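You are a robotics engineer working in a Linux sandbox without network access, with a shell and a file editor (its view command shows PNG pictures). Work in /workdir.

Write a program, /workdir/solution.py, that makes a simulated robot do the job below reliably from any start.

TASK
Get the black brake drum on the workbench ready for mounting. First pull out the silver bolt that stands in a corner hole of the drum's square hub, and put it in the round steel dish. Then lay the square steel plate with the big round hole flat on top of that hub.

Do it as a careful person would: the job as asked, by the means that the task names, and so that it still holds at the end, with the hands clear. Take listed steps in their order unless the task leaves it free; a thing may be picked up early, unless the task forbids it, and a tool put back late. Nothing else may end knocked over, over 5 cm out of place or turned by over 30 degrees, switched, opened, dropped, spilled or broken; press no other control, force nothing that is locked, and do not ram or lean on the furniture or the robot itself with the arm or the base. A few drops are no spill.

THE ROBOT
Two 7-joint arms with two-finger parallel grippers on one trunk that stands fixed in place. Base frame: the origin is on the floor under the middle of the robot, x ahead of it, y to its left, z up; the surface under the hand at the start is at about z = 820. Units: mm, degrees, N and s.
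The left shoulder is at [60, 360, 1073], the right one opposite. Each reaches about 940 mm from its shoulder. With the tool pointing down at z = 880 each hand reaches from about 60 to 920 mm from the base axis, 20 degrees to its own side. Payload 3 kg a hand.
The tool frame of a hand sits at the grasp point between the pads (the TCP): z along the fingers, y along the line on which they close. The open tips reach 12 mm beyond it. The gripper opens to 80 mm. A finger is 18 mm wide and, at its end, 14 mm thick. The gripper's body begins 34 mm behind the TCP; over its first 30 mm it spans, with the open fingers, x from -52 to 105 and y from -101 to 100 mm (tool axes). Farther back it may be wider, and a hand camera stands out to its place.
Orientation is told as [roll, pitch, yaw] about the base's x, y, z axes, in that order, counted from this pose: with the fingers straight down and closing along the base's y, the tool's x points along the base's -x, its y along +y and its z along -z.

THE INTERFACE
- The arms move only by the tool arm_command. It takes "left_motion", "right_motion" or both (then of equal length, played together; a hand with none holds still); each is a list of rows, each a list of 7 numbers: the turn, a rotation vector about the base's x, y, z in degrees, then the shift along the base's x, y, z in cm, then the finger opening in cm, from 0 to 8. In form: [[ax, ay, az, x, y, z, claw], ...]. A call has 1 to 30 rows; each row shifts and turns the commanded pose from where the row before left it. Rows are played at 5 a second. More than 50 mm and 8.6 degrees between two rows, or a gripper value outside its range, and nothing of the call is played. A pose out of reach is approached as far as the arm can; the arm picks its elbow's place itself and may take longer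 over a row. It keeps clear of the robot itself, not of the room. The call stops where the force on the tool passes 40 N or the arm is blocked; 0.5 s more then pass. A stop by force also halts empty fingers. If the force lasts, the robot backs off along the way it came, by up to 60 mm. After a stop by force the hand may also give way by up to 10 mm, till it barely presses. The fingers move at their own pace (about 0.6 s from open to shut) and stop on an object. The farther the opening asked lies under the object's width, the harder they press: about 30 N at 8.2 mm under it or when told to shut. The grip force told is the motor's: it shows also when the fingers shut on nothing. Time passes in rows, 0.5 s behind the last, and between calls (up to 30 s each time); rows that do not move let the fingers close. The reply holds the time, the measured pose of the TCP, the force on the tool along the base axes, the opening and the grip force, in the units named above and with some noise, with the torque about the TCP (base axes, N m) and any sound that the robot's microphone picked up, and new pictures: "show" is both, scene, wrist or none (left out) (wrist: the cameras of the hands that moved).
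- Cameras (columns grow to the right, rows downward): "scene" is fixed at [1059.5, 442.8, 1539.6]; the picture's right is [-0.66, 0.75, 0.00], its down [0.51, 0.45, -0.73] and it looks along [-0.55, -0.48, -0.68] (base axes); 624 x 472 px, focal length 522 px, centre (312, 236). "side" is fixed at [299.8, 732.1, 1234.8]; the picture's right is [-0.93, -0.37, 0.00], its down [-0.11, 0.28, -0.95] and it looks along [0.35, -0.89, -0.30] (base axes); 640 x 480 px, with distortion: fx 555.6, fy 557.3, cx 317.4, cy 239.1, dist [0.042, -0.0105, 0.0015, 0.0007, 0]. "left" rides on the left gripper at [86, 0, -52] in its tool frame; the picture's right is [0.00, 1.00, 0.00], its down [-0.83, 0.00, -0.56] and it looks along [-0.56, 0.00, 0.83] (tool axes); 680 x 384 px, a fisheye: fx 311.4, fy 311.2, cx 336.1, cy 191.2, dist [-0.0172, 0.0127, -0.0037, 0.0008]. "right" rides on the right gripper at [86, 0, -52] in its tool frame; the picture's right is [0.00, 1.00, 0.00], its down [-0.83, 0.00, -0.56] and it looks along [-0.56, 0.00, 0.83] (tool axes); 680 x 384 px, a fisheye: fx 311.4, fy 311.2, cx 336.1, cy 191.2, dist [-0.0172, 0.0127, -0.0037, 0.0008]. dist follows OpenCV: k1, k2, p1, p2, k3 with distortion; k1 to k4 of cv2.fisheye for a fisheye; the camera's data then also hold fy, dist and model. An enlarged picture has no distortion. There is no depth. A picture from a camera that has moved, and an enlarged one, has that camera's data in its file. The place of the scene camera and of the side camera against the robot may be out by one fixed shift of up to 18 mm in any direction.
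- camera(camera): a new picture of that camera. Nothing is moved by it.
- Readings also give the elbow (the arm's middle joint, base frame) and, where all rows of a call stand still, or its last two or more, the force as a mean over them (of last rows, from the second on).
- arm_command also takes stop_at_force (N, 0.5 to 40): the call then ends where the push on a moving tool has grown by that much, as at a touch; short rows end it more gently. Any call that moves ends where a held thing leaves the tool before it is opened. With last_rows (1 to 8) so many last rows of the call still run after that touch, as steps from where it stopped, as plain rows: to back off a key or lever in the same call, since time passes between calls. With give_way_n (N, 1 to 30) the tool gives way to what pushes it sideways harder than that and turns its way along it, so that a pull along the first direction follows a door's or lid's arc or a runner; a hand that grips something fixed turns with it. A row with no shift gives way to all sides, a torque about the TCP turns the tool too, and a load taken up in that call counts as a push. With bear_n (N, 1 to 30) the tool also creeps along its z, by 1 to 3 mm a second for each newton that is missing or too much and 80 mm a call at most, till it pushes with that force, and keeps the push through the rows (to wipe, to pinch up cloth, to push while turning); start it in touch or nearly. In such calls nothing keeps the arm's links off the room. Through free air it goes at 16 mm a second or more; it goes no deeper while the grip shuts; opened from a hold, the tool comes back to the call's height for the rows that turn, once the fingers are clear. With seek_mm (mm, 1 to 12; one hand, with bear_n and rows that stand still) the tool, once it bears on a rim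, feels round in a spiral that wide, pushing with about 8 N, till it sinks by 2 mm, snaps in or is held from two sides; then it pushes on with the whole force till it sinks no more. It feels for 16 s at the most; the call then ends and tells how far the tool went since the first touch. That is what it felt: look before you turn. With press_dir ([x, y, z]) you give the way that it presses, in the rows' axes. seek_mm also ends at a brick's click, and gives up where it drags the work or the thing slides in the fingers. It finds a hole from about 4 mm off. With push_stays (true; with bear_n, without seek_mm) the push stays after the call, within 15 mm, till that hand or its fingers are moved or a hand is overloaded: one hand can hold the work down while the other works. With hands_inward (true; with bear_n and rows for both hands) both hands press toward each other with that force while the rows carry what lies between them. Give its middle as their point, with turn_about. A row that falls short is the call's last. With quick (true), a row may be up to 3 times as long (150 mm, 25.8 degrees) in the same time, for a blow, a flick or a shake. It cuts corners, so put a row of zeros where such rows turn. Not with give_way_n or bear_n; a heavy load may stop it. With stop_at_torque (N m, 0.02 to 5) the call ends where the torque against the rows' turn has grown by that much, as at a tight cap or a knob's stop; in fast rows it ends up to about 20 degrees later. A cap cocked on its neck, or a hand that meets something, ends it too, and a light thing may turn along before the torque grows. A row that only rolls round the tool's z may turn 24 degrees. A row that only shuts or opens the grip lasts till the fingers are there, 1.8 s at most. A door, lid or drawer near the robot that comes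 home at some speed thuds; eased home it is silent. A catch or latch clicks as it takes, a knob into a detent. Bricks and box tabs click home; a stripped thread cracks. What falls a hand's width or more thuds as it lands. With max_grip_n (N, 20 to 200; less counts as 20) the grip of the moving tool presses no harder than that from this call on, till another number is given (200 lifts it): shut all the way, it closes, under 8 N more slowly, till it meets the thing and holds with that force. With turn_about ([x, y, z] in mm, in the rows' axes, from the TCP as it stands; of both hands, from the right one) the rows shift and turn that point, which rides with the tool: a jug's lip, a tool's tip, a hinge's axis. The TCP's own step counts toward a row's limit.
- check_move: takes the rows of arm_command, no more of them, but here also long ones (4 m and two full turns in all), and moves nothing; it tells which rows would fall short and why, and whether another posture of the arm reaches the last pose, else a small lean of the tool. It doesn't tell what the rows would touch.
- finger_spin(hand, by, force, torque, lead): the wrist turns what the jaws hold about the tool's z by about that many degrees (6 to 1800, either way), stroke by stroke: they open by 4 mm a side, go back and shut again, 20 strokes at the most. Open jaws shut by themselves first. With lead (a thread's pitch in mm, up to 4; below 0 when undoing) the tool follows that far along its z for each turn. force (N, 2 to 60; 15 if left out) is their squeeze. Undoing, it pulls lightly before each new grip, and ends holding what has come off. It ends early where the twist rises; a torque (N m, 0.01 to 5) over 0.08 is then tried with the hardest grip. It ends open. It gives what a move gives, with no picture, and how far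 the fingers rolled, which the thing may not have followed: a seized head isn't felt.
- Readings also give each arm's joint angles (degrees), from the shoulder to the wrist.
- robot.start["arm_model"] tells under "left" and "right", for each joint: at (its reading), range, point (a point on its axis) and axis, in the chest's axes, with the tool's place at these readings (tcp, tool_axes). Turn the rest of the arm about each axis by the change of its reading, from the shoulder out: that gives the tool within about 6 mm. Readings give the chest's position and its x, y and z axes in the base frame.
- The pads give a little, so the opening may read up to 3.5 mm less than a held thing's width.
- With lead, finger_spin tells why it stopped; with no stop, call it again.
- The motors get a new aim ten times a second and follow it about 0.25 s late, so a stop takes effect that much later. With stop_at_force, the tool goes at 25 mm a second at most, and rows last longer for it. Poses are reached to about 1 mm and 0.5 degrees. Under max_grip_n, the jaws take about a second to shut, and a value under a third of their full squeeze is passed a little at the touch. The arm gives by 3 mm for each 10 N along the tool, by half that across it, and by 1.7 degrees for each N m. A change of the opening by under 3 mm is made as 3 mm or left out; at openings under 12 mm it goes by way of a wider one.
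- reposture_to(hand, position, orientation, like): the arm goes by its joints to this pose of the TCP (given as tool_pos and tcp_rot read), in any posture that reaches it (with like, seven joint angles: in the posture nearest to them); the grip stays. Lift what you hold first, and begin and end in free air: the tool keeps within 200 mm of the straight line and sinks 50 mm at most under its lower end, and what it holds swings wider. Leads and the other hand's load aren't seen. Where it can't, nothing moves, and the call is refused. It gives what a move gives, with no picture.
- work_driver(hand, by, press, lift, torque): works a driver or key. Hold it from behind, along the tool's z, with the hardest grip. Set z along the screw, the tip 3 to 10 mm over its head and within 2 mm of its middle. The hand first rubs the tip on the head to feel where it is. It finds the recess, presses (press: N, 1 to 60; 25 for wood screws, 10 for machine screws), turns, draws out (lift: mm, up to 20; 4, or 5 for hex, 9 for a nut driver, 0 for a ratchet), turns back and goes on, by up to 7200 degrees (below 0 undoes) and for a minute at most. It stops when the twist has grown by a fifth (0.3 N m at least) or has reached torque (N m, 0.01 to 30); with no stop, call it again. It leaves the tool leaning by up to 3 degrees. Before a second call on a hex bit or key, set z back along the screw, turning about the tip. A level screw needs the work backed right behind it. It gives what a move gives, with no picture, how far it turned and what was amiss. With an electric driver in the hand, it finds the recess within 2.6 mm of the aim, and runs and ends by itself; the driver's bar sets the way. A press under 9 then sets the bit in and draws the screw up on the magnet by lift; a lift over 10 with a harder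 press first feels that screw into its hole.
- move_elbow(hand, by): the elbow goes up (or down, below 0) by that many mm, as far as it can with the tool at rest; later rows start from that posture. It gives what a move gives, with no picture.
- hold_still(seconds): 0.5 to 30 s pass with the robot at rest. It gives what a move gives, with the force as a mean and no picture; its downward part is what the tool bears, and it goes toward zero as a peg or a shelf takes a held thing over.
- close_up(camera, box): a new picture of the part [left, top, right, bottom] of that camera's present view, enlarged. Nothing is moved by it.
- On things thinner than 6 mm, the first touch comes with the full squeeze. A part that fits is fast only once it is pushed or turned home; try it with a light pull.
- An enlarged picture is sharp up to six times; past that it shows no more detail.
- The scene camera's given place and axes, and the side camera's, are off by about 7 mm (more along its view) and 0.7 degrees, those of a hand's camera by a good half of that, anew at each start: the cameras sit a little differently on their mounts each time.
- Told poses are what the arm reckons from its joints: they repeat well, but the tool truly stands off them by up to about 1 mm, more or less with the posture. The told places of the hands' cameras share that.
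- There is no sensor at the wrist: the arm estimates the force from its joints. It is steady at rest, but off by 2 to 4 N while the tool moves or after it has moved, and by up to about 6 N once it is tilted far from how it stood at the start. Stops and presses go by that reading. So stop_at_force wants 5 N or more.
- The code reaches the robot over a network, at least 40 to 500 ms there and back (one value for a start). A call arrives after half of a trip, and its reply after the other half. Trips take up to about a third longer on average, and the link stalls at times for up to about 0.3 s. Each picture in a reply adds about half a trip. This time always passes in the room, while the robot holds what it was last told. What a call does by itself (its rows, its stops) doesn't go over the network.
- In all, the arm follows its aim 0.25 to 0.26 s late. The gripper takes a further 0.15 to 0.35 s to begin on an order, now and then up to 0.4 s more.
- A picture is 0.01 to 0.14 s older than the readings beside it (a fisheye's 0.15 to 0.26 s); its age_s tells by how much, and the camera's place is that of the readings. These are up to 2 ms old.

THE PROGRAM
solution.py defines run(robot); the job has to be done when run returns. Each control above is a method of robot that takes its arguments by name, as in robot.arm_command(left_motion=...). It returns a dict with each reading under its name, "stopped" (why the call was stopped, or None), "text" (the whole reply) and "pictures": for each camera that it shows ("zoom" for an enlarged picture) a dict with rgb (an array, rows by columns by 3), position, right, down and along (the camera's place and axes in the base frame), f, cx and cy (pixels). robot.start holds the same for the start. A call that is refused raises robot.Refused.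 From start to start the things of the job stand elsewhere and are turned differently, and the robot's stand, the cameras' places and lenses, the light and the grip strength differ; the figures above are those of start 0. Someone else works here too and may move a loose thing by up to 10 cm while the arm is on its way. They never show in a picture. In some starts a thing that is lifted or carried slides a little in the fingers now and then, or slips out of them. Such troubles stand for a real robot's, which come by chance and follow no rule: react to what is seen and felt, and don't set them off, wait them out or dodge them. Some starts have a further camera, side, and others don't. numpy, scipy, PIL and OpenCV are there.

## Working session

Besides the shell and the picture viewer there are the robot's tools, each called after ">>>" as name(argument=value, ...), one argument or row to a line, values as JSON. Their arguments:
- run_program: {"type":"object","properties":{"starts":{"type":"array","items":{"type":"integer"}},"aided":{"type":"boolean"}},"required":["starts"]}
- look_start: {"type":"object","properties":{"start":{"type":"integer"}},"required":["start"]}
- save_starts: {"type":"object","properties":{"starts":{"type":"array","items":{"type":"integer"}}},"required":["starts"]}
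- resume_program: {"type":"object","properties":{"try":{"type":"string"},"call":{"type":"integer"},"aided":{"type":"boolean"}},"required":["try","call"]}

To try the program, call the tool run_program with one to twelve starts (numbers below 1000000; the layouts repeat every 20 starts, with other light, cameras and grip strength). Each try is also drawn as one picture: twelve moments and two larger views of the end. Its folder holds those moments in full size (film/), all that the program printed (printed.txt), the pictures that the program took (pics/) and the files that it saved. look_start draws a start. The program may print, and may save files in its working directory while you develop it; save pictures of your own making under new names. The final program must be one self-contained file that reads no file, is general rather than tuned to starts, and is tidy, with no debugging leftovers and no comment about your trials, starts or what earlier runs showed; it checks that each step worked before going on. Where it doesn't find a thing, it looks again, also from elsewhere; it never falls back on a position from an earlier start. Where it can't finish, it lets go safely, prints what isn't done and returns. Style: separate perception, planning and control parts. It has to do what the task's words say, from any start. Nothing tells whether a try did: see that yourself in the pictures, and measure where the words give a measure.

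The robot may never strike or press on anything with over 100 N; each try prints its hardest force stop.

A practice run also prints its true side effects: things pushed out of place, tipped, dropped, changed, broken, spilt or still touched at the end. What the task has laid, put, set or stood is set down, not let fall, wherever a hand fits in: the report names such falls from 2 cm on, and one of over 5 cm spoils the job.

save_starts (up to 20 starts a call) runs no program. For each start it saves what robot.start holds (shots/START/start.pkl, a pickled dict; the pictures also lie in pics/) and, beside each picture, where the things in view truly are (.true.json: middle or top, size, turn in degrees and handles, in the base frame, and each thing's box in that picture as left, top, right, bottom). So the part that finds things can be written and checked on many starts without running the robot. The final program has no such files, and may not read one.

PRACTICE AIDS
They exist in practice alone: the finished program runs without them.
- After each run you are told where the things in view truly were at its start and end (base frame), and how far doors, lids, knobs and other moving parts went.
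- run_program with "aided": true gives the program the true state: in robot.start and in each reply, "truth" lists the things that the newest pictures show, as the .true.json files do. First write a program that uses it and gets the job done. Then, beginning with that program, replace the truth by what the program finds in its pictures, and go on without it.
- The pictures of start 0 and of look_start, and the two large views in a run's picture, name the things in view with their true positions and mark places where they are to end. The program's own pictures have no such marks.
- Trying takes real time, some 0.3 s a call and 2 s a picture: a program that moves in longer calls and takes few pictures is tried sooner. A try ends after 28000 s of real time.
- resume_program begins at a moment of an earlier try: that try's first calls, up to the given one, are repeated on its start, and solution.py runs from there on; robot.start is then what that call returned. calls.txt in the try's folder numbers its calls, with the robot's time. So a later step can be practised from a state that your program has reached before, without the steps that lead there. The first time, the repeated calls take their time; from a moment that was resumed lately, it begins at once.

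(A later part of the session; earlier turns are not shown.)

```bash
cd /workdir && cat src/c_plan.py
```

```text
# ======================================================================================
# Planning
# ======================================================================================

HAND_POINTS = np.vstack([
    box_points((-34, 0, 34), np.linspace(-102, 102, 11), (-34, -72, -110)),     # body
    box_points((-52,), (-22, 0, 22), (-34, -62, -90)),                          # box on its front
    box_points((64, 85, 106), (-20, 0, 20), (-34, -72)),                        # camera
])
PLATE_HULL = np.vstack([square(np.add(PLATE_HALF, 2), height, 0, 1, 14).points for height in (-1, PLATE_THICK + 1)])
CAMERA_PLACE = (86.0, 0.0, -52.0)
WRIST_BACK, WRIST_OFFSET, LINK_RADIUS = 207.0, 88.0, 65.0
WRIST_REACH = (228.0, 706.0)        # nearest and farthest distance of the wrist from the shoulder
WINDING = {"left": (-198.0, 108.0), "right": (-108.0, 198.0)}   # yaw against the arm's own direction
HOVER, OVER_BOSS = 55.0, 22.0       # heights from which a thing is approached
THREAD_START, UNSCREW = 13.0, 60.0  # the lift at which the bolt's thread catches, and the turn allowed to free it
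BOLT_OPENING, BOSS_OPENING, SPREAD = 34.0, 62.0, 42.0
DRUM_BERTH = 185.0                  # this far off the drum's middle, a hand has room to take a thing from the bench
DRUM_STANCE = 85.0                  # this far from an edge of the bench, the drum stands safely on its studs
ROLL_STROKE = 22.0                  # a bolt that rolls under the finger tips stays under them for this stroke


def finger_points(opening):
    xs, half = (-FINGER_HALF_WIDTH, 0, FINGER_HALF_WIDTH), opening / 2
    return np.vstack([box_points(xs, (-half - thick, -half, half, half + thick), (z,)) for z, thick in FINGER_PROFILE])


def block_gap(points, block):
    """Distance of points from an upright block with rounded corners; negative inside.

    block: x and y of its middle, half length and half width of its core, the radius round that, and its height.
    """
    beyond = abs(points[:, :2] - block[:2]) - block[2:4]
    out = np.linalg.norm(np.maximum(beyond, 0), axis=1) + np.minimum(beyond.max(axis=1), 0) - block[4]
    up = points[:, 2] - block[5]
    return np.where((out > 0) & (up > 0), np.hypot(out, up), np.maximum(out, up))


BOSS = (0, 0, 0, 0, BOSS_RADIUS, BOSS_TOP)
HUB = (0, 0, HUB_HALF[0] - 14, HUB_HALF[1] - 14, 14, HUB_TOP)
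DRUM_BODY = (0, 0, 0, 0, DRUM_RADIUS, DRUM_FACE)
FITTINGS = ((78, 0, 0, 0, 9, DRUM_FITTINGS), (-70, 42, 0, 0, 8, DRUM_FACE + 8), (0, 102, 0, 16, 8, DRUM_FITTINGS))
DRUM_IN_DETAIL = (BOSS, HUB, DRUM_BODY, *FITTINGS)
DRUM_IN_BULK = (BOSS, HUB, DRUM_BODY, (0, 0, 0, 0, DRUM_RADIUS - 8, DRUM_FITTINGS))
DISH_IN_BULK = (0, 0, 0, 0, DISH_RADIUS + 2, DISH_RIM)


@dataclass
class World:
    """What is known of the things on the bench."""
    drum: Place = None
    dish: Place = None
    plate: Place = None
    bench: Chart = None

    def gap(self, points, floor=0.0, drum_shape=DRUM_IN_BULK, hollow_dish=False):
        """The least distance of the points from the drum, the dish, and a level that high over the bench."""
        gaps = [points[:, 2] - BENCH_Z - floor]
        if self.drum is not None:
            on_drum = self.drum.to_own(points)
            gaps += [block_gap(on_drum, block) for block in drum_shape]
        if self.dish is not None:
            gaps.append(self.dish_gap(points) if hollow_dish else block_gap(points - self.dish.pos, DISH_IN_BULK))
        return float(np.min(gaps))

    def floors(self, points):
        """The lowest and the highest surface on which a small thing may rest at each point; they differ at the hub."""
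        radius = np.where(points[..., 2] > BENCH_Z + DRUM_UNDERSIDE, span(points, self.drum.pos), np.inf)
        low = BENCH_Z + np.select([radius < DRUM_RADIUS, span(points, self.dish.pos) < DISH_FLOOR_RADIUS],
                                  [DRUM_FACE, DISH_FLOOR])
        return low, np.where(radius < max(HUB_HALF) + 8, BENCH_Z + HUB_TOP, low)

    def relief(self, centre):
        """A grid round a point, at the height that the middle of a loose bolt would have at each place."""
        grid = level_grid((*(centre[:2] - 400), BENCH_Z + BOSS_TOP), centre + 400, 1.5)
        grid[..., 2] = self.floors(grid)[1] + FLANGE_RADIUS
        return grid

    def hides(self, point, pose):
        """Whether the drum or the dish hides a point from the camera of a hand at that pose."""
        sight = point + np.linspace(0.1, 0.7, 25)[:, None] * (pose.to_base(CAMERA_PLACE) - point)
        return self.gap(sight[sight[:, 2] > BENCH_Z + DRUM_UNDERSIDE], 0, DRUM_IN_DETAIL, True) < 0

    def dish_gap(self, points):
        """The dish is hollow: a floor, and a wall that slopes out to the rim."""
        radius, height = span(points, self.dish.pos), points[:, 2] - BENCH_Z
        wall = np.interp(height, (DISH_FLOOR, DISH_RIM), (DISH_FLOOR_RADIUS, DISH_RADIUS - 2))
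        beside = np.maximum(wall - radius, radius - DISH_RADIUS - 2)
        over = height - DISH_RIM
        from_wall = np.where((beside > 0) & (over > 0), np.hypot(beside, over), np.maximum(beside, over))
        return np.where(radius < wall, np.minimum(from_wall, height - DISH_FLOOR), from_wall)

    def clutter_risk(self, points):
        """How deep the points reach into the space that small things on the bench may take up."""
        if self.bench is None:
            return 0.0
        doubt = np.clip(1 - self.bench.room(points) / 20, 0, 1)
        return float(np.max(doubt * np.maximum(BENCH_Z + CLUTTER_TOP - points[:, 2], 0)))


class Reach:
    """A rough model of what one arm can do. It ranks poses; the robot's own check has the last word."""

    def __init__(self, side, start):
        self.side = side
        in_chest = np.array(start["arm_model"][side]["point"][0])
        self.shoulder = np.array(start["chest position"]) + in_chest @ np.array(start["chest axes"])
        self.rest = self.waiting_pose(np.array(start["pictures"]["scene"]["position"], float))

    def direction(self, point):
        return bearing(np.asarray(point)[:2] - self.shoulder[:2])

    def yaws(self, point, step):
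        low, high = WINDING[self.side]
        return self.direction(point) + np.arange(np.ceil(low / step), np.floor(high / step) + 1) * step

    def wrist(self, pose):
        along = pose.axes[:, 2]
        top = pose.pos - WRIST_BACK * along
        out = top - self.shoulder
        out = out - (out @ along) * along
        return top - WRIST_OFFSET * out / np.linalg.norm(out)

    def strain(self, *poses):
        """Zero for easy poses, growing near the arm's limits, and infinite past them."""
        worst = 0.0
        for pose in poses:
            distance = np.linalg.norm(self.wrist(pose) - self.shoulder)
            winding = pose.yaw - self.direction(pose.pos)
            spare = min(distance - WRIST_REACH[0], WRIST_REACH[1] - distance)
            spare_turn = min(winding - WINDING[self.side][0], WINDING[self.side][1] - winding)
            if spare < 0 or spare_turn < -1:
                return np.inf
            sideways = abs(pose.tilt * np.sin(np.radians(winding)))
            worst = max(worst, max(0, 1 - spare / 20) + max(0, 1 - spare_turn / 20) * 0.6 + sideways / 30)
        return worst

    def crowding(self, pose, world, least=6.0, drum_shape=DRUM_IN_BULK):
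        """Zero where hand and forearm are well clear of everything, and infinite nearer than `least`."""
        hand = pose.to_base(HAND_POINTS)
        wrist = self.wrist(pose)
        forearm = wrist + np.linspace(0, 0.5, 6)[:, None] * (self.shoulder + 150 * UP - wrist)
        gap = min(world.gap(hand, 0, drum_shape), world.gap(forearm) - LINK_RADIUS)
        return np.inf if gap < least else 2 * max(0, 1 - gap / 22) + max(0, 4 - gap) + world.clutter_risk(hand) / 5

    def drawn_in(self, pose):
        """The pose brought near enough to the shoulder for the tool to turn freely."""
        return pose.shifted(-heading(self.direction(pose.pos)) * max(0.0, span(pose.pos, self.shoulder) - 620))

    def lookouts(self):
        """High poses from which the hand camera, one after another, sees all that the arm can reach."""
        for swing, tilt in itertools.product((0, -40, 40), (-10, 20)):
            yield Pose(self.shoulder + 520 * heading(swing) + 70 * UP, swing, tilt)

    def waiting_pose(self, camera):
        """Where the hand waits: out of the way of the other arm, and of the sight of the bench from that camera."""
        def hidden_share(pose):
            hand = np.linspace(pose.pos, pose.raised(WRIST_BACK + LINK_RADIUS).pos, 6) - camera
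            return np.mean(np.linalg.norm(np.cross(sights[:, None], hand), axis=2).min(axis=1) < 100)

        sights = box_points(range(300, 951, 50), range(-600, 601, 50), (BENCH_Z,)) - camera
        sights /= np.linalg.norm(sights, axis=1, keepdims=True)
        swings = np.array([25.0, 45.0, 65.0, 85.0]) * (1 if self.side == "left" else -1)
        return min((Pose(self.shoulder + 310 * heading(swing) + 150 * UP, swing) for swing in swings),
                   key=lambda pose: hidden_share(pose) + abs(pose.yaw) / 1000)


def ranked(options):
    """The plans of (cost, plan) pairs, cheapest first, without the impossible ones."""
    return [plan for cost, plan in sorted(options, key=lambda option: option[0]) if np.isfinite(cost)]


def look_poses(reach, world, target, winding=0.0, height=110.0, angle=30.0):
    """Poses, with about the given winding, whose camera sees the target at about that angle from the tool's z."""
    options = []
    for off, tilt, back in itertools.product(range(-60, 61, 15), (0, -12, -24, 15), (-45, -20, 0, 40, 80, 130)):
        yaw = reach.direction(target) + winding + off
        pose = Pose(target + height * UP - back * heading(yaw), yaw, tilt)
        while world.gap(pose.to_base(np.vstack([HAND_POINTS, finger_points(80)])), CLUTTER_TOP) < 35:
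            pose = pose.raised(15)
        sight = target - pose.to_base(CAMERA_PLACE)
        slant = np.degrees(np.arctan2(sight @ heading(yaw), -sight[2]))
        cost = abs(off) / 30 + abs(tilt) / 30 + abs(slant + tilt - angle) / 10 + abs(slant) / 40
        options.append((cost + reach.strain(pose) + 4 * world.hides(target, pose), pose))
    return ranked(options)


def bolt_grasps(reach, world, head):
    """(cost, pose) of grasps of the bolt's head, whose top is at `head`, with room left to unscrew it.

    A lowered camera lets the bolt be laid down flatter later.
    """
    for yaw, tilt in itertools.product(reach.yaws(head, 10), (-25, -20, -10, 0, 10, 20, 30)):
        pose = Pose(head + heading(yaw) * (TIP_LENGTH - 4) * np.sin(np.radians(tilt)), yaw, tilt)
        pose = pose.at_height(head[2] - BOLT_HEAD + 1.5 - 0.03 * abs(tilt) + pose.tip_drop)
        undone = pose.raised(THREAD_START).swung(head, UNSCREW)
        boss_gap = block_gap(world.drum.to_own(pose.to_base(finger_points(BOLT_OPENING))), BOSS).min()
        cost = reach.strain(pose, pose.raised(HOVER), undone, undone.raised(HOVER))
        if boss_gap > 4 and np.isfinite(cost):
            cost += reach.crowding(pose, world) + reach.crowding(undone, world)
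            yield cost + abs(tilt + 20) / 25 + max(0, 1 - boss_gap / 12), pose


def stands_in_hole(bolt, head):
    """Whether the bolt stands in the hole in which its top would be at `head`; its thread may hold it higher."""
    top = bolt.above(BOLT_LENGTH / 2)
    return span(top, head) < 5 and -5 < top[2] - head[2] < THREAD_START + 5 and bolt.lean < 25


@dataclass(frozen=True)
class Grasp(Pose):
    """A pose of the tool, and the opening with which the fingers come down to it."""
    opening: float = 0.0


def bolt_between_pads(bolt, pose):
    """How pads at that pose would meet a loose bolt: a cost, the height of the touch, and its span along their line."""
    local = bolt.seen_from(pose)
    way = local.axes[:, 2]
    along, radius = BOLT_RINGS.T
    x, y, _ = (local.pos + along[:, None] * way).T
    ahead, aside = (radius * np.sqrt(max(1 - part ** 2, 0)) for part in way[:2])
    on_pads, near = abs(x) < FINGER_HALF_WIDTH - 1, abs(x) - ahead < FINGER_HALF_WIDTH + 2
    if not on_pads.any():
        return np.inf, 0.0, (0.0, 0.0)
    ring = np.argmax(on_pads * (radius - abs(x) / 20))
    cost = min(3 * abs(way[1]), 13 - 12 * abs(way[1])) + abs(x[ring]) / 8 + abs(along[ring]) / 25
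    cost += 0.5 * (radius[near].max() > radius[ring])
    return cost, bolt.above(along[ring])[2], ((y - aside)[near].min(), (y + aside)[near].max())


def straddles(pose, low, high):
    """(cost, grasp) of the ways, best first, to have the fingers round a span of their line.

    Close to a wall, one finger of the wide open hand can rake a thing in.
    """
    wide = 77 - (high - low)
    for depth, (left, right) in itertools.product((8, 5, 3), ((9, 9), (3, 9), (9, 3), (3, 3), (3, wide), (wide, 3))):
        middle = pose.to_base((0, (low - left + high + right) / 2, 0)) - depth * UP
        cost = (8 - depth) / 5 + (abs(9 - left) + abs(9 - right)) / 12
        yield cost, Grasp(middle, pose.yaw, pose.tilt, high - low + left + right)


def loose_grasps(reach, world, bolt, contents):
    """(cost, grasp) of the ways to take a bolt that lies, leans or stands somewhere, best across its shank.

    contents: the chart of the dish, whose other things the fingers should keep off.
    """
    def sweep(grasp, width):
        return grasp.to_base(box_points((-7, 0, 7), np.linspace(-0.5, 0.5, 11) * width, (TIP_LENGTH,)))

    def has_room(grasp):
        fingers = grasp.to_base(finger_points(grasp.opening))
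        swept = np.vstack([sweep(grasp, grasp.opening) + 3 * UP] + [fingers + lift * UP for lift in (3, 13, 23, 33)])
        return (world.gap(grasp.to_base(HAND_POINTS), 0, DRUM_IN_DETAIL) > 1
                and world.gap(swept, 0, DRUM_IN_DETAIL, True) > 1.5)

    others = contents.without(bolt.to_base(BOLT_RINGS[:, :1] * UP), 13)
    yaws = reach.yaws(bolt.pos, 10) + wrap(bearing(bolt.axes[:, 2]) - reach.direction(bolt.pos), 10)
    for yaw, tilt, ahead in itertools.product(yaws, (0, -7, -14, -21, 12, 25, 38), range(-28, 29, 4)):
        pose = Pose(bolt.pos + heading(yaw) * (ahead + 5 * np.sin(np.radians(tilt))), yaw, tilt).raised(5)
        cost, z, (low, high) = bolt_between_pads(bolt, pose)
        pose = pose.at_height(z + pose.tip_drop)
        cost += abs(tilt) / 20 + reach.strain(pose, pose.raised(HOVER))
        if np.isfinite(cost) and world.gap(pose.to_base(HAND_POINTS), 0, DRUM_IN_DETAIL) > -20:
            options = straddles(pose, low, high)
            if span(bolt.pos, world.dish.pos) < DISH_RADIUS:
                options = sorted(((more + 15 * others.share_taken(sweep(grasp, grasp.opening + 26)), grasp)
                                  for more, grasp in options), key=lambda option: option[0])
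            for more, grasp in itertools.islice((option for option in options if has_room(option[1])), 1):
                yield cost + more + reach.crowding(grasp, world, 1.0, DRUM_IN_DETAIL), grasp


def touch_pose(pose, point):
    """The pose, turned like `pose`, that has the lowest edge of the shut finger tips at a point."""
    return pose.shifted(point - pose.to_base((-FINGER_HALF_WIDTH * np.sign(pose.tilt), 0, TIP_LENGTH)))


def away_from_wall(bolt, dish):
    """The way in which a lying bolt has to roll to get nearer to the middle of the dish."""
    across = heading(bearing(bolt.axes[:, 2]) + 90)
    return across if across @ (dish.pos - bolt.pos) > 0 else -across


def rollings(reach, world, bolt):
    """(cost, pose) of the ways to put the shut finger tips on the flange of a bolt that lies along the wall of the
    dish. There are none where a finger fits between the two."""
    way = away_from_wall(bolt, world.dish)
    if bolt.lean < 60 or span(bolt.pos - 22 * way, world.dish.pos) < DISH_FLOOR_RADIUS - 2:
        return
    crest = np.append(bolt.above(6)[:2], BENCH_Z + DISH_FLOOR + 2 * FLANGE_RADIUS)
    for turns, inward in itertools.product((-2, -1, 0, 1, 2), (-2, 0, 2, 4, 6)):
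        pose = touch_pose(Pose(crest, bearing(way) + 90 + 180 * turns), crest + inward * way)
        if world.dish_gap(pose.to_base(finger_points(0))).min() > 2.5:
            yield inward / 4 + reach.strain(pose, pose.raised(HOVER)) + reach.crowding(pose, world), pose


def drum_shifts(world, spot):
    """(cost, shift) of the ways to slide the drum off a spot at its foot: over bare bench, and not toward an edge."""
    here, radius = world.drum.pos, span(world.drum.pos, spot)
    known = world.bench.without([here], DRUM_RADIUS - 10).without([world.dish.pos], DISH_RADIUS)
    bench = world.bench.blocked([world.plate.pos], PLATE_RADIUS)
    for off in range(-70, 71, 10):
        ahead, aside, _ = radius * heading(off)
        shift = max(np.sqrt(DRUM_BERTH ** 2 - aside ** 2) - ahead, 25) * heading(bearing(here - spot) + off)
        inset = known.inset(here + shift)
        if inset > DRUM_STANCE and span(here + shift, world.dish.pos) > DRUM_RADIUS + DISH_RADIUS + 10:
            rim = here + shift + circle(DRUM_RADIUS + 10, 0).points
            cost = np.linalg.norm(shift) / 30 + max(0, DRUM_RADIUS - inset) / 15
            yield cost + 2 * bench.share_taken(rim[span(rim, here) > DRUM_RADIUS + 20]), shift


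def boss_grasps(reach, world, shift):
    """(cost, pose) of the grasps of the drum's boss, closing about along the shift, with which it can be slid."""
    seat = world.drum.above(HUB_TOP + 2.5)
    for yaw, tilt in itertools.product(reach.yaws(seat, 10), (0, -8, -15)):
        pose = Pose(seat + heading(yaw) * (TIP_LENGTH - 4) * np.sin(np.radians(tilt)), yaw, tilt)
        pose, askew = pose.raised(pose.tip_drop), abs(wrap(yaw + 90 - bearing(shift), 180))
        if askew < 20:
            ends = pose, pose.shifted(shift)
            yield askew / 20 + abs(tilt) / 15 + reach.strain(*ends, *(end.raised(HOVER) for end in ends)), pose


def bolt_layings(reach, world, bolt, opening, chart):
    """Poses that lay the held bolt into the dish, as flat as can be and on a free part of its floor.

    bolt: its place in the tool frame. opening: that of the fingers as they let go. chart: what lies in the dish.
    """
    floor = world.dish.above(DISH_FLOOR)
    spots = floor + box_points(np.arange(-44, 45, 4), np.arange(-44, 45, 4), (0,))
    spots = spots[span(spots, floor) < 45]
    along, radii = np.array([-22, -12, 0, 10, 18]), np.array([4, 5, 6, FLANGE_RADIUS, 9])
    options = []
    for yaw, tilt in itertools.product(reach.yaws(floor, 15), (30, 20, 10, 0, -10, -20)):
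        hold = Pose(np.zeros(3), yaw, tilt)
        held = bolt.carried_by(hold)
        way = heading(bearing(held.axes[:, 2]))
        free = (chart.room(spots[:, None] + along[:, None] * way) - radii).min(axis=1)
        lowest = min(held.pos[2] - bolt_drop(held.lean), -hold.tip_drop)
        tip = np.append(held.above(-BOLT_LENGTH / 2)[:2], lowest)
        for index in np.argsort(-free)[:12]:
            pose = hold.shifted(spots[index] - way * BOLT_LENGTH / 2 - tip)
            if world.dish_gap(pose.raised(3).to_base(finger_points(opening))).min() > 2:
                cost = reach.strain(pose, pose.raised(HOVER)) + reach.crowding(pose, world)
                options.append((cost + abs(80 - held.lean) / 25 + max(0, 9 - free[index]) / 2, pose))
    return ranked(options)


def bench_layings(reach, world):
    """Poses low over the bench, well clear of the drum and the dish, from which a small thing can be set down."""
    spots = [reach.shoulder * (1, 1, 0) + BENCH_Z * UP + distance * heading(swing)
             for distance, swing in itertools.product((450, 550), range(-40, 41, 20))]
    centre = (world.drum or world.dish).pos
    poses = [Pose(spot + CLUTTER_TOP * UP, reach.direction(spot)) for spot in spots]
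    return ranked((span(pose.pos, centre) / 100 + reach.crowding(pose, world, 40), pose) for pose in poses)


def spread_depth(tilt):
    """How deep the finger tips go into the plate's hole: little, so that the boss can enter it from below."""
    return min(6.0 + abs(tilt) / 7, PLATE_THICK - 1)


def plate_grasp(plate, yaw, tilt):
    """The pose that has the finger tips in the middle of the plate's hole."""
    pose = Pose(plate.above(PLATE_THICK), yaw, tilt)
    lean = np.radians(tilt)
    pose = pose.shifted(heading(yaw) * (TIP_LENGTH - 2) * np.sin(lean))
    return pose.raised(pose.tip_drop - spread_depth(tilt))


def pose_for_plate(held, pose, goal):
    """The pose, with the yaw and tilt of `pose`, that brings the middle of the held plate to `goal`."""
    return pose.shifted(goal - held.carried_by(pose).pos)


def plate_grasps(reach, world, plate, tilts):
    """(cost, pose) of every way in which one arm can take the plate."""
    for yaw, tilt in itertools.product(reach.yaws(plate.pos, 10), tilts):
        pose = plate_grasp(plate, yaw, tilt)
        cost = reach.strain(pose, pose.raised(HOVER))
        if np.isfinite(cost):
            cost += reach.crowding(pose, world) + abs(tilt) / 12
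        if np.isfinite(cost):
            yield cost, pose


def hub_layings(reach, world, held, grasp):
    """(cost, pose) of the ways to hold the plate over the boss with its corner holes over those of the hub."""
    twist = wrap(world.drum.yaw - held.carried_by(grasp).yaw, 180)
    for extra in (-360, -180, 0, 180, 360):
        pose = pose_for_plate(held, replace(grasp, yaw=grasp.yaw + twist + extra), world.drum.above(BOSS_TOP))
        yield reach.strain(pose, pose.raised(OVER_BOSS)) + abs(twist + extra) / 150, pose


@dataclass(frozen=True)
class Transfer:
    """One move of the plate: "mount" puts it on the hub; "lift", "slide" and "drag" bring it to a handier spot."""
    kind: str
    reach: Reach
    grasp: Pose
    laying: Pose


def mounts(reach, world):
    """(cost, transfer) of the ways in which one arm can bring the plate straight onto the hub."""
    if block_gap(world.drum.to_own(world.plate.to_base(PLATE_HULL)), DRUM_BODY).min() < 3:
        return
    for cost, grasp in plate_grasps(reach, world, world.plate, (0, -8, 8, -15, 15)):
        for more, laying in hub_layings(reach, world, world.plate.seen_from(grasp), grasp):
            yield cost + more, Transfer("mount", reach, grasp, laying)


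def relay_spots(reaches, world):
    """(cost, point) of bare spots of the bench, by how well an arm can bring the plate from there onto the hub.

    Of the spots out of that arm's reach, the nearer are the better.
    """
    def effort(reach, point):
        return min(reach.strain(Pose(point, reach.direction(point), tilt)) + abs(tilt) / 12 for tilt in (0, -8, -15))

    spots = world.bench.grid[::4, ::4].reshape(-1, 3)
    rooms = world.bench.room(spots)
    bare = (rooms > PLATE_RADIUS + 4) & (span(spots, world.drum.pos) > DRUM_RADIUS + 115)
    onto = [effort(reach, world.drum.above(BOSS_TOP + 40)) for reach in reaches]
    for spot, room in zip(spots[bare], rooms[bare]):
        handy = min(cost + min(2 * effort(reach, spot + 30 * UP), 5 + abs(span(spot, reach.shoulder) - 800) / 15)
                    for cost, reach in zip(onto, reaches))
        if span(spot, world.plate.pos) > 30 and np.isfinite(handy):
            yield handy + max(0, 110 - room) / 15 + span(spot, world.plate.pos) / 300, spot


def relays(reach, world, spots):
    """(cost, transfer) of the ways in which one arm can bring the plate to one of the spots; sliding is preferred."""
    plate = world.plate
    grasps = sorted(plate_grasps(reach, world, plate, (0, -10, 10, -18, 18, 24, 30, 35)), key=lambda option: option[0])
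    firm = [option for option in grasps if abs(option[1].tilt) < 20]
    least_room = min(PLATE_RADIUS + 5, world.bench.room(plate.pos[None])[0] - 4)
    found = 0
    for spot_cost, spot in spots:
        can_slide = world.bench.room(np.linspace(plate.pos, spot, 20)).min() > least_room
        for (cost, grasp), twist in itertools.product((grasps if can_slide else firm)[:6], (0, -30, 30, -60, 60)):
            laying = pose_for_plate(plate.seen_from(grasp), replace(grasp, yaw=grasp.yaw + twist), spot)
            low = [grasp.towards(laying, share) for share in ((0.33, 0.67, 1) if can_slide else (1,))]
            cost += spot_cost + reach.strain(*low, laying.raised(HOVER)) + abs(twist) / 60 + (0 if can_slide else 2)
            if np.isfinite(cost):
                cost += max(reach.crowding(pose, world) for pose in low)
                found += np.isfinite(cost)
                yield cost, Transfer("slide" if can_slide else "lift", reach, grasp, laying)
        if found > 300:
            return


def drags(reach, world):
    """(cost, transfer) of the ways to draw the plate along with the finger tips pressed on its rim: out from under
    the drum, or nearer to an arm that cannot reach its hole."""
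    plate = world.plate
    if span(plate.pos, world.drum.pos) < DRUM_RADIUS + 70:
        way, length = bearing(plate.pos - world.drum.pos), DRUM_RADIUS + 95 - span(plate.pos, world.drum.pos)
    else:
        way, length = bearing(reach.shoulder - plate.pos), span(plate.pos, reach.shoulder) - 830
    spots = [(sx * x, sy * y, PLATE_THICK) for x, y in ((38, 0), (0, 40), (44, 18), (16, 48), (42, 46))
             for sx, sy in itertools.product((1, -1), repeat=2)]
    for spot in plate.to_base(np.unique(spots, axis=0)):
        off = wrap(bearing(spot - plate.pos) - way)
        if abs(off) > 75 or length < 20:
            continue
        shift = length * heading(way + off / 2)
        room = world.bench.room((plate.pos + shift)[None])[0] if world.bench else 0
        for yaw, tilt in itertools.product(reach.yaws(plate.pos, 10), (0, -12, -20, 20, 28, 35, 42)):
            grasp = touch_pose(Pose(spot, yaw, tilt), spot)
            laying = grasp.shifted(shift)
            cost = abs(off) / 30 + abs(tilt) / 15 + max(0, PLATE_RADIUS - room) / 15
            cost += reach.strain(grasp, laying, grasp.raised(HOVER))
            if np.isfinite(cost):
                cost += reach.crowding(grasp, world, 4.0) + reach.crowding(laying, world)
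                yield cost, Transfer("drag", reach, grasp, laying)


def transfers(reaches, world):
    """The ways to move the plate next, best first."""
    options = [option for reach in reaches for option in mounts(reach, world)]
    if min((cost for cost, _ in options), default=np.inf) > 4:
        options += [(cost + 10, transfer) for reach in reaches for cost, transfer in drags(reach, world)]
        if world.bench:
            spots = sorted(relay_spots(reaches, world), key=lambda option: option[0])
            options += [(cost + 3, transfer) for reach in reaches for cost, transfer in relays(reach, world, spots)]
    return ranked(options)


def handiest(reaches, world):
    """The arms' models in the order of how well they can move the plate."""
    return [transfer.reach for transfer in transfers(reaches, world)] + sorted(
        reaches, key=lambda reach: span(reach.shoulder, world.plate.pos))[:1]


def path_poses(waypoints):
    """Poses at short steps along the waypoints."""
    for a, b in zip(waypoints, waypoints[1:]):
        steps = int(max(np.linalg.norm(b.pos - a.pos) / 25, abs(b.yaw - a.yaw) / 12)) + 2
        yield from (a.towards(b, share) for share in np.linspace(0, 1, steps))


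def route(reach, world, start, goal, load=(), gap=20.0):
    """Waypoints from start to goal: straight if that is clear, else over the top, no higher than needed.

    Far out, the arm draws in before it turns the tool. load: points of a held thing in the tool frame.
    """
    points = np.vstack([HAND_POINTS, finger_points(40), *load])

    def lifted(waypoints):
        for z in min(start.pos[2], goal.pos[2]) + np.arange(0, 400, 10):
            high = [pose.at_height(max(z, pose.pos[2])) for pose in waypoints]
            if all(world.gap(pose.to_base(points), CLUTTER_TOP) >= gap for pose in path_poses(high)):
                break
        return [*high, goal]

    inner = reach.drawn_in(start), reach.drawn_in(goal)
    for vias in ((), inner[1:], inner[:1], inner):
        waypoints = lifted([start, *vias, goal])
        if np.isfinite(reach.strain(*list(path_poses(waypoints))[1:-1])):
            return waypoints
    return lifted([start, *inner, goal])
```

```bash
cd /workdir && sed -n 240,350p src/e_job.py
```

```text
        hub = world.drum.above(HUB_TOP)
        choices = (look_poses(arm.reach, world, *look) for look in (
            (hub, -55, 180, 24), (hub, 55, 180, 24), (between, 70, 240, 24), (between, -70, 240, 24), (foot, inward, 90, 52)))
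        views = [(None, scene)] + [(arm.aim, view) for view in self.cell.views_from(arm, choices)]
        world.drum = by_label([view for _, view in views[1:]], world.drum)
        self.survey = [(pose, view.without(bolt_space) if pose else view) for pose, view in views]

    def pull(self, head):
        """Draws the bolt out of its hole; `head` is the place of its top."""
        arm, world = self.arm, self.world
        on_drum = world.drum.to_own(head)
        arm.grip(0)
        grasp = self.cell.hover(arm, ranked(bolt_grasps(arm.reach, world, head)),
                                lambda grasp: [grasp.raised(THREAD_START).swung(head, UNSCREW).raised(HOVER)])
        self.cell.confirm(arm, DRUM)
        grasp, head = grasp.shifted(world.drum.to_base(on_drum) - head), world.drum.to_base(on_drum)

        touch = touch_pose(grasp, head)
        arm.move([touch.raised(25)], SLOW)
        touched = arm.feel(touch.raised(-OVERRUN))
        standing = arm.pos[2] - touch.pos[2]
        if not touched or not has_stayed(arm.view(), DRUM.rough_outline, world.drum):
            raise Trouble("the bolt's head was not felt where it was seen")
        arm.move([grasp.raised(standing + BOLT_HEAD + 3)], SLOW)
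        arm.grip(BOLT_OPENING)
        if arm.feel(grasp.raised(standing)):
            raise Trouble("the fingers met something beside the bolt")
        arm.settle(grasp.raised(standing))
        arm.grip(0)
        if not 11 < arm.width < 18.5:
            raise Trouble(f"the fingers shut to {arm.width:.0f} mm, not on the bolt's head")
        bolt = Place(head + (standing - BOLT_LENGTH / 2) * UP).seen_from(arm)
        self.loosened = True
        self.unscrew(grasp.raised(standing + (THREAD_START if standing < THREAD_START / 2 else 0)), head)
        self.lift(bolt, grasp.pos[2] + HOVER)

    def unscrew(self, at_thread, head):
        """Draws the bolt up to where its thread catches, and frees it by turning anticlockwise under a light pull."""
        arm = self.arm
        arm.feel(at_thread, PULL_FORCE, 0.25)
        for _ in range(3):
            pulling = arm.aim.at_height(arm.pos[2] + PRELOAD)
            arm.play([pulling.swung(head, UNSCREW / 3 * share) for share in (0, 0, *np.linspace(0, 1, 15))])
            if not arm.feel(arm.aim.at_height(at_thread.pos[2] + 15), PULL_FORCE, 1.0):
                return
        raise Trouble("the bolt is still caught in its hole")

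    def lift(self, bolt, z):
        self.arm.holds, self.came_down = bolt, False
        self.arm.move([self.arm.aim.at_height(z)], SLOW)
        self.check_hold()

    def check_hold(self):
        if self.arm.width < EMPTY or not self.arm.holds:
            raise Trouble("the bolt has slipped out")

    def retrieve(self, lost_at):
        """Finds the bolt after it has left the hand, and takes it up again unless it may stay where it lies."""
        arm, world = self.arm, self.world
        contents = self.chart_dish()
        heads = [world.drum.to_base((*hole, BOLT_TOP)) for hole in self.cell.filled_holes(arm, 1)]
        changes = Changes.between(self.repeat_survey(), world.relief(lost_at))
        fits = []
        for spot in [*(head - 12 * UP for head in heads), *changes.spots(), *world.spots_under_drum(lost_at)]:
            fits.append(self.inspect(spot, changes))
            for head in heads:
                if stands_in_hole(fits[-1], head):
                    return self.pull(head)
            if fits[-1].score > BOLT_SURE:
                break
        bolt = max(fits, key=lambda fit: fit.score)
        if bolt.score < BOLT_LIKELY:
            raise Trouble("the dropped bolt is nowhere to be seen")
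        return self.take_from_dish(bolt, contents) if self.is_in_dish(bolt) else self.pick_up(bolt, contents)

    def is_in_dish(self, bolt):
        return bolt.score > BOLT_LIKELY and span(bolt.pos, self.world.dish.pos) < DISH_FLOOR_RADIUS

    def take_from_dish(self, bolt, contents):
        """Takes up a bolt that fell into the dish from high up, to lay it down properly; if need be, it is first
        rolled away from the wall."""
        if self.came_down or not self.tries_in_dish:
            return print("The bolt lies in the dish, and is left there.")
        self.tries_in_dish -= 1
        for _ in range(3):
            touches = ranked(rollings(self.arm.reach, self.world, bolt))
            if not touches:
                break
            self.arm.grip(0)
            shift = ROLL_STROKE * away_from_wall(bolt, self.world.dish)
            self.arm.drag(self.cell.hover(self.arm, touches), shift, ROLL_FORCE)
            self.arm.grip(80)
            contents, bolt = self.chart_dish(), self.inspect(bolt.pos + shift / 2)
            if not self.is_in_dish(bolt):
                raise Trouble("the bolt does not show where it was rolled to")
        self.pick_up(bolt, contents)

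    def repeat_survey(self):
        """Takes the pictures of the survey once more; returns pairs of the earlier and the new view."""
        pairs = []
        for pose, before in self.survey[::-1]:
            if pose:
                self.cell.go(self.arm, [pose])
            pairs.append((before, self.arm.view() if pose else self.cell.fixed_view()))
        return pairs

    def inspect(self, spot, changes=None):
        """Looks at a spot from all round, and returns the likeliest place of the bolt there.

        It looks from above first, and if that leaves a doubt, also at a slant.
        """
```

```bash
cd /workdir && cat src/b3_bolt.py src/d_ctl.py
```

```text
@dataclass(frozen=True)
class Changes:
    """How much the look of each point of a grid has changed between earlier and later views."""
    grid: np.ndarray
    amounts: np.ndarray

    @classmethod
    def between(cls, pairs, grid):
        amounts = 0
        for before, after in pairs:
            old, new = before.sample(grid), after.sample(grid)
            seen = ndimage.binary_erosion(np.isfinite(old + new), iterations=3)
            old, new = np.nan_to_num(old), np.nan_to_num(new)
            new -= ndimage.gaussian_filter((new - old) * seen, 15)
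            change = np.maximum(new - ndimage.maximum_filter(old, 2), ndimage.minimum_filter(old, 2) - new)
            amounts += np.clip(change - 0.04, 0, 0.2) * seen
        return cls(grid, ndimage.gaussian_filter(amounts, 3))

    def at(self, points):
        """From 0 where nothing has changed to 1 where something clearly has."""
        return np.minimum(look_up(self.grid, self.amounts, points) / 0.4, 1)

    def spots(self, count=5):
        """The middles of bolt-sized changes, best first; those near the middle of the grid count for more."""
        blobs = ndimage.gaussian_filter(self.amounts, 2.5) - ndimage.gaussian_filter(self.amounts, 16)
        blobs /= 1 + (span(self.grid, self.grid.mean(axis=(0, 1))) / 400) ** 2
        for _ in range(count):
            spot = self.grid[np.unravel_index(np.argmax(blobs), blobs.shape)]
            blobs[span(self.grid, spot) < 45] = -1
            yield spot


def change_under_drum(pairs, drum):
    """The spot of the bench, under the drum or at its foot, that has clearly changed between the views; or None."""
    body = circle(DRUM_RADIUS + 1, DRUM_UNDERSIDE - 2) + circle(DRUM_RADIUS + 3, DRUM_FACE) + circle(90, BOLT_TOP)
    middle = drum.above(FLANGE_RADIUS - 3)
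    changes = Changes.between([(before.without(drum.to_base(body.points)), after) for before, after in pairs],
                              level_grid(middle - (180, 180, 0), middle + (180, 180, 0), 1.5))
    spots = (spot for spot in changes.spots() if span(spot, middle) < DRUM_RADIUS + 20)
    return next((spot for spot in spots if changes.at(spot[None])[0] > 0.12), None)


BOLT_LIKELY = 0.38                  # the score from which a fit of the loose bolt will do, if there is no better one
BOLT_SURE = 0.45                    # from this score on, it is believed at once
BOLT_PLAIN = 0.6                    # from this score on, views from above are enough to tell it from a nut
PATCH, TEMPLATE = 144, 64           # widths of the patch in which a loose bolt is sought, and of its likeness
SLANT_STEP, SPIN_STEP = 10.0, 7.5


@lru_cache(maxsize=None)
def bolt_templates(slant, spin):
    """How the bolt looks, that far from side-on and with its head in that direction: the edge of its silhouette,
    and its glitter against plainer surroundings."""
    steps = np.arange(TEMPLATE) - TEMPLATE // 2
    spot = (steps[:, None] + 1j * steps) * np.exp(-1j * np.radians(spin))
    x, y = spot.real[..., None], abs(spot.imag[..., None])
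    along, radius = BOLT_RINGS.T
    depth = radius * np.sin(np.radians(slant)) * np.sqrt(np.maximum(1 - (y / radius) ** 2, 0))
    rings = np.minimum(radius - y, depth + 0.3 - abs(x - along * np.cos(np.radians(slant))))
    solid = np.interp(spot.real / np.cos(np.radians(min(slant, 85))), along, radius, -9, -9) - abs(spot.imag)
    inside = np.clip(np.maximum(rings.max(axis=2), solid) + 0.5, 0, 1)
    shank = np.clip(rings[..., along < 2].max(axis=2) + 0.5, 0, 1)
    around = ndimage.maximum_filter(inside, 11) - ndimage.maximum_filter(inside, 3)
    slope = ndimage.gaussian_filter(inside, 0.7, (1, 0)) + 1j * ndimage.gaussian_filter(inside, 0.7, (0, 1))
    silhouette = slope ** 2 / (abs(slope) + 1e-6)
    detail = 0.2 * shank / shank.sum() + 0.2 * inside / inside.sum() - 0.4 * around / around.sum()
    return np.array([silhouette / np.sqrt(120 * abs(silhouette).sum()), detail], np.complex64)


def bolt_scorer(view, centre, spots):
    """A function that tells, for a direction of the bolt's axis, how well the view shows its middle at each spot."""
    sight = centre - view.pos
    axes = Rotation.align_vectors([sight], [UP])[0].as_matrix()
    patch = centre + level_grid((-PATCH / 2, -PATCH / 2, 0), (PATCH / 2, PATCH / 2), 1.0) @ axes.T
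    spectra = fft.fft2([edge_field(view, patch, 0.025) ** 2, abs(edge_field(view, patch, 0.06)) ** 2])
    local = (spots - view.pos) @ axes
    corners = local[:, :2] / local[:, 2:] * np.linalg.norm(sight) + (PATCH - TEMPLATE) / 2
    cells = np.rint(corners).astype(int) % PATCH @ (PATCH, 1)

    def score(direction):
        way = direction @ axes
        slant = np.degrees(np.arcsin(min(abs(way[2]), 1)))
        templates = bolt_templates(SLANT_STEP * round(slant / SLANT_STEP), SPIN_STEP * round(bearing(way) / SPIN_STEP))
        return fft.ifft2((spectra * np.conj(fft.fft2(templates, (PATCH, PATCH)))).sum(axis=0)).real.ravel()[cells]

    return score


def fit_bolt(views, centre, floors, changes=None):
    """The place of the loose bolt's middle, with its z toward the head, that the views bear out best near a point.

    A place is likelier where something has changed, and where the bolt would lie or stand on a surface.
    On the black drum anything stands out, so more is asked there. The worst view counts for less, since the bolt
    may be hidden in it.
    floors: a function that tells the lowest and the highest surface at points.
    """
    poses = [(yaw, lean) for lean in range(0, 181, 10)
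             for yaw in np.linspace(0, 360, int(40 * np.sin(np.radians(lean))) + 1, endpoint=False)]
    for half, step in ((34.0, 2.0), (5.0, 1.0)):
        steps = np.arange(-half, half + 0.1, step)
        spots = centre + box_points(steps, steps, steps[abs(steps) < 25])
        low, high = floors(spots)
        prior = 0.1 * (changes.at(spots) if changes else 1) - 0.1 * (low >= BENCH_Z + DRUM_FACE)
        scorers = [bolt_scorer(view, centre, spots) for view in views]
        best = Place(centre, score=-np.inf)
        for yaw, lean in poses:
            axes, foot = turn("yz", [lean, yaw]), spots[:, 2] - bolt_drop(lean)
            seen = np.array([score(axes[:, 2]) for score in scorers])
            scores = (seen.sum(axis=0) - 0.6 * seen.min(axis=0)) / (len(views) - 0.6) + prior
            scores -= 0.04 * np.maximum(low - foot - 2, 0) + 0.012 * np.clip(foot - high - 2, 0, 8)
            scores -= 0.07 * (10 < lean < 60 or 110 < lean < 170)
            if scores.max() > best.score:
                best = Place(spots[np.argmax(scores)], axes, float(scores.max()))
        centre = best.pos
    return best


# ======================================================================================
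# Control
# ======================================================================================

FAST, CARRY, SLOW, CREEP = 45.0, 26.0, 12.0, 2.0    # longest row, in mm
ROW_TURN, ROW_LIMIT = 8.0, 28
TOUCH_FORCE, SEAT_FORCE, ROLL_FORCE, PULL_FORCE = 6.0, 8.0, 8.0, 10.0
DRAG_FORCE, SLIDE_FORCE, DRUM_FORCE = 15.0, 20.0, 34.0
OVERRUN = 12.0                      # how far past an expected touch the tool feels, since the arm gives
PRELOAD = 3.0                       # how far the arm has to give to pull lightly
EMPTY, RELEASE = 0.5, 11.0          # shut fingers narrower than this hold nothing; how far they open to let go
FREE_AIR = BENCH_Z + 310            # from this height on, the hand may swing as it likes
DISH_FRAMING = {"height": 135, "angle": 18}


def row_between(a, b, opening):
    spin = Rotation.from_matrix(b.axes @ a.axes.T).as_rotvec(degrees=True)
    return [float(value) for value in (*spin, *(b.pos - a.pos) / 10, opening / 10)]


def rows_through(poses, opening):
    return [row_between(a, b, opening) for a, b in zip(poses, poses[1:])]


class Arm:
    """Moves one arm. Rows count from the commanded pose, so that pose is tracked here as `aim`."""

    def __init__(self, robot, side):
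        self.robot, self.side = robot, side
        self.reach, self.eye = Reach(side, robot.start), Eye()
        self.reading = robot.start
        self.aim = self.measured(0.0)
        self.easy_joints = self.joints
        self.opening = float(np.clip(round(self.width), 0, 80))
        self.holds = None           # the place of a held thing in the tool frame
        self.last_held_at = self.pos

    @property
    def pace(self):
        return CARRY if self.holds else FAST

    @property
    def axes(self):
        return turn("xyz", self.reading[self.side + "_tcp_rot"]) @ TOOL_DOWN

    @property
    def pos(self):
        return np.array(self.reading[self.side + "_tool_pos"], float)

    def to_base(self, points):
        return self.pos + np.asarray(points) @ self.axes.T

    @property
    def width(self):
        return float(self.reading[self.side + "_width"])

    @property
    def joints(self):
        return [float(angle) for angle in self.reading[self.side + "_joint angles"]]

    @property
    def is_wound_up(self):
        """Whether the upper arm has turned far about itself, which leaves the shoulder little room to swing."""
        return abs(self.joints[2] - self.easy_joints[2]) > 60

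    def measured(self, about_yaw):
        """The pose that the readings tell, with the winding nearest to that yaw."""
        _, tilt, yaw = self.reading[self.side + "_tcp_rot"]
        return Pose(self.pos, about_yaw + wrap(yaw - about_yaw), tilt)

    def can_pass(self, waypoints):
        """Asks the robot whether the tool can go through the waypoints from where it is."""
        poses = [self.aim]
        for goal in waypoints:
            start = poses[-1]
            count = int(abs(goal.yaw - start.yaw) / 60) + 1
            poses += [start.towards(goal, (k + 1) / count) for k in range(count)]
        try:
            reply = self.robot.check_move(**{self.side + "_motion": rows_through(poses, self.opening)})
        except self.robot.Refused:
            return False
        return "would fall short" not in reply["text"]

    def play(self, poses, **options):
        """Plays one call through the poses, and tells why it was stopped, if it was."""
        rows = rows_through([self.aim, *poses], self.opening)
        was_gripping = self.opening == 0 and self.width > EMPTY
        self.reading = self.robot.arm_command(**{self.side + "_motion": rows}, **options)
        stopped = self.reading["stopped"]
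        if was_gripping:
            self.last_held_at = self.pos
        if stopped and "left the tool" in stopped:
            self.holds = None
        if stopped:
            yaw = self.reading[self.side + "_tcp_rot"][2]
            near = min([self.aim, *poses],
                       key=lambda pose: np.linalg.norm(pose.pos - self.pos) + abs(wrap(pose.yaw - yaw)))
            self.aim = self.measured(near.yaw)
        else:
            self.aim = poses[-1]
        return stopped

    def move(self, waypoints, pace=FAST):
        """Goes through the waypoints, easing in and out of each leg."""
        for goal in waypoints:
            start = self.aim
            angle = np.hypot(goal.yaw - start.yaw, goal.tilt - start.tilt)
            length = 1.5 * max(np.linalg.norm(goal.pos - start.pos) / pace, angle / min(ROW_TURN, pace / 4))
            calls = int(np.ceil(length / ROW_LIMIT)) if length > 0.05 else 0
            for call in range(calls):
                time = np.linspace(0, 1, int(np.ceil(length / calls)) + 1)[1:]
                stopped = self.play([start.towards(goal, (call + s) / calls) for s in time * time * (3 - 2 * time)])
                if stopped:
                    raise Trouble(f"the {self.side} arm was stopped ({stopped})")
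            miss = np.linalg.norm(self.pos - goal.pos)
            if miss > 8:
                self.aim = self.measured(goal.yaw)
                raise Trouble(f"the {self.side} arm fell short by {miss:.0f} mm")

    def settle(self, goal, tolerance=1.0):
        """Goes to a pose nearby, and trims away what the arm misses it by."""
        self.move([goal], SLOW)
        for _ in range(2):
            miss = goal.pos - self.pos
            if np.linalg.norm(miss) < tolerance:
                break
            self.play([self.aim.shifted(0.7 * miss)])

    def feel(self, goal, force=TOUCH_FORCE, pace=CREEP):
        """Goes gently toward a pose, and tells whether it met something on the way. A stop counts once it repeats."""
        last_stop = None
        while True:
            start = self.aim
            count = int(np.ceil(max(np.linalg.norm(goal.pos - start.pos) / pace, abs(goal.yaw - start.yaw) / 5, 1)))
            steps = [start.towards(goal, (k + 1) / count) for k in range(count)]
            if self.play(steps[:ROW_LIMIT], stop_at_force=force):
                if last_stop is not None and np.linalg.norm(self.pos - last_stop) < 1.5:
                    return True
                last_stop = self.pos
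            elif count <= ROW_LIMIT:
                return False

    def drag(self, touch, shift, force):
        """Feels down onto a thing that the finger tips meet at that pose, and presses on it while going sideways."""
        self.move([touch.raised(15)], SLOW)
        if not self.feel(touch.raised(-OVERRUN)):
            raise Trouble("the thing to be drawn along was not felt where it was seen")
        start = self.aim
        self.play([start.shifted(shift * share) for share in (0, 0, 0, 0, *np.linspace(0, 1, 22))],
                  bear_n=force, press_dir=[0, 0, -1])
        self.play([self.aim.raised(OVERRUN)])
        self.aim = self.measured(start.yaw)
        self.rise()

    def reposture(self, pose):
        """Goes to a pose by the joints, into the posture that is most like the one at the start."""
        self.reading = self.robot.reposture_to(hand=self.side, position=[float(value) for value in pose.pos],
                                               orientation=[0.0, pose.tilt, pose.yaw], like=self.easy_joints)
        self.aim = self.measured(pose.yaw)

    def grip(self, opening):
        self.opening = opening
        self.play([self.aim])

    def rise(self, height=HOVER):
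        self.move([self.aim.raised(height)], SLOW)

    def picture(self):
        return self.robot.camera(camera=self.side)["pictures"][self.side]

    def view(self):
        return self.eye.view(self.picture())
```

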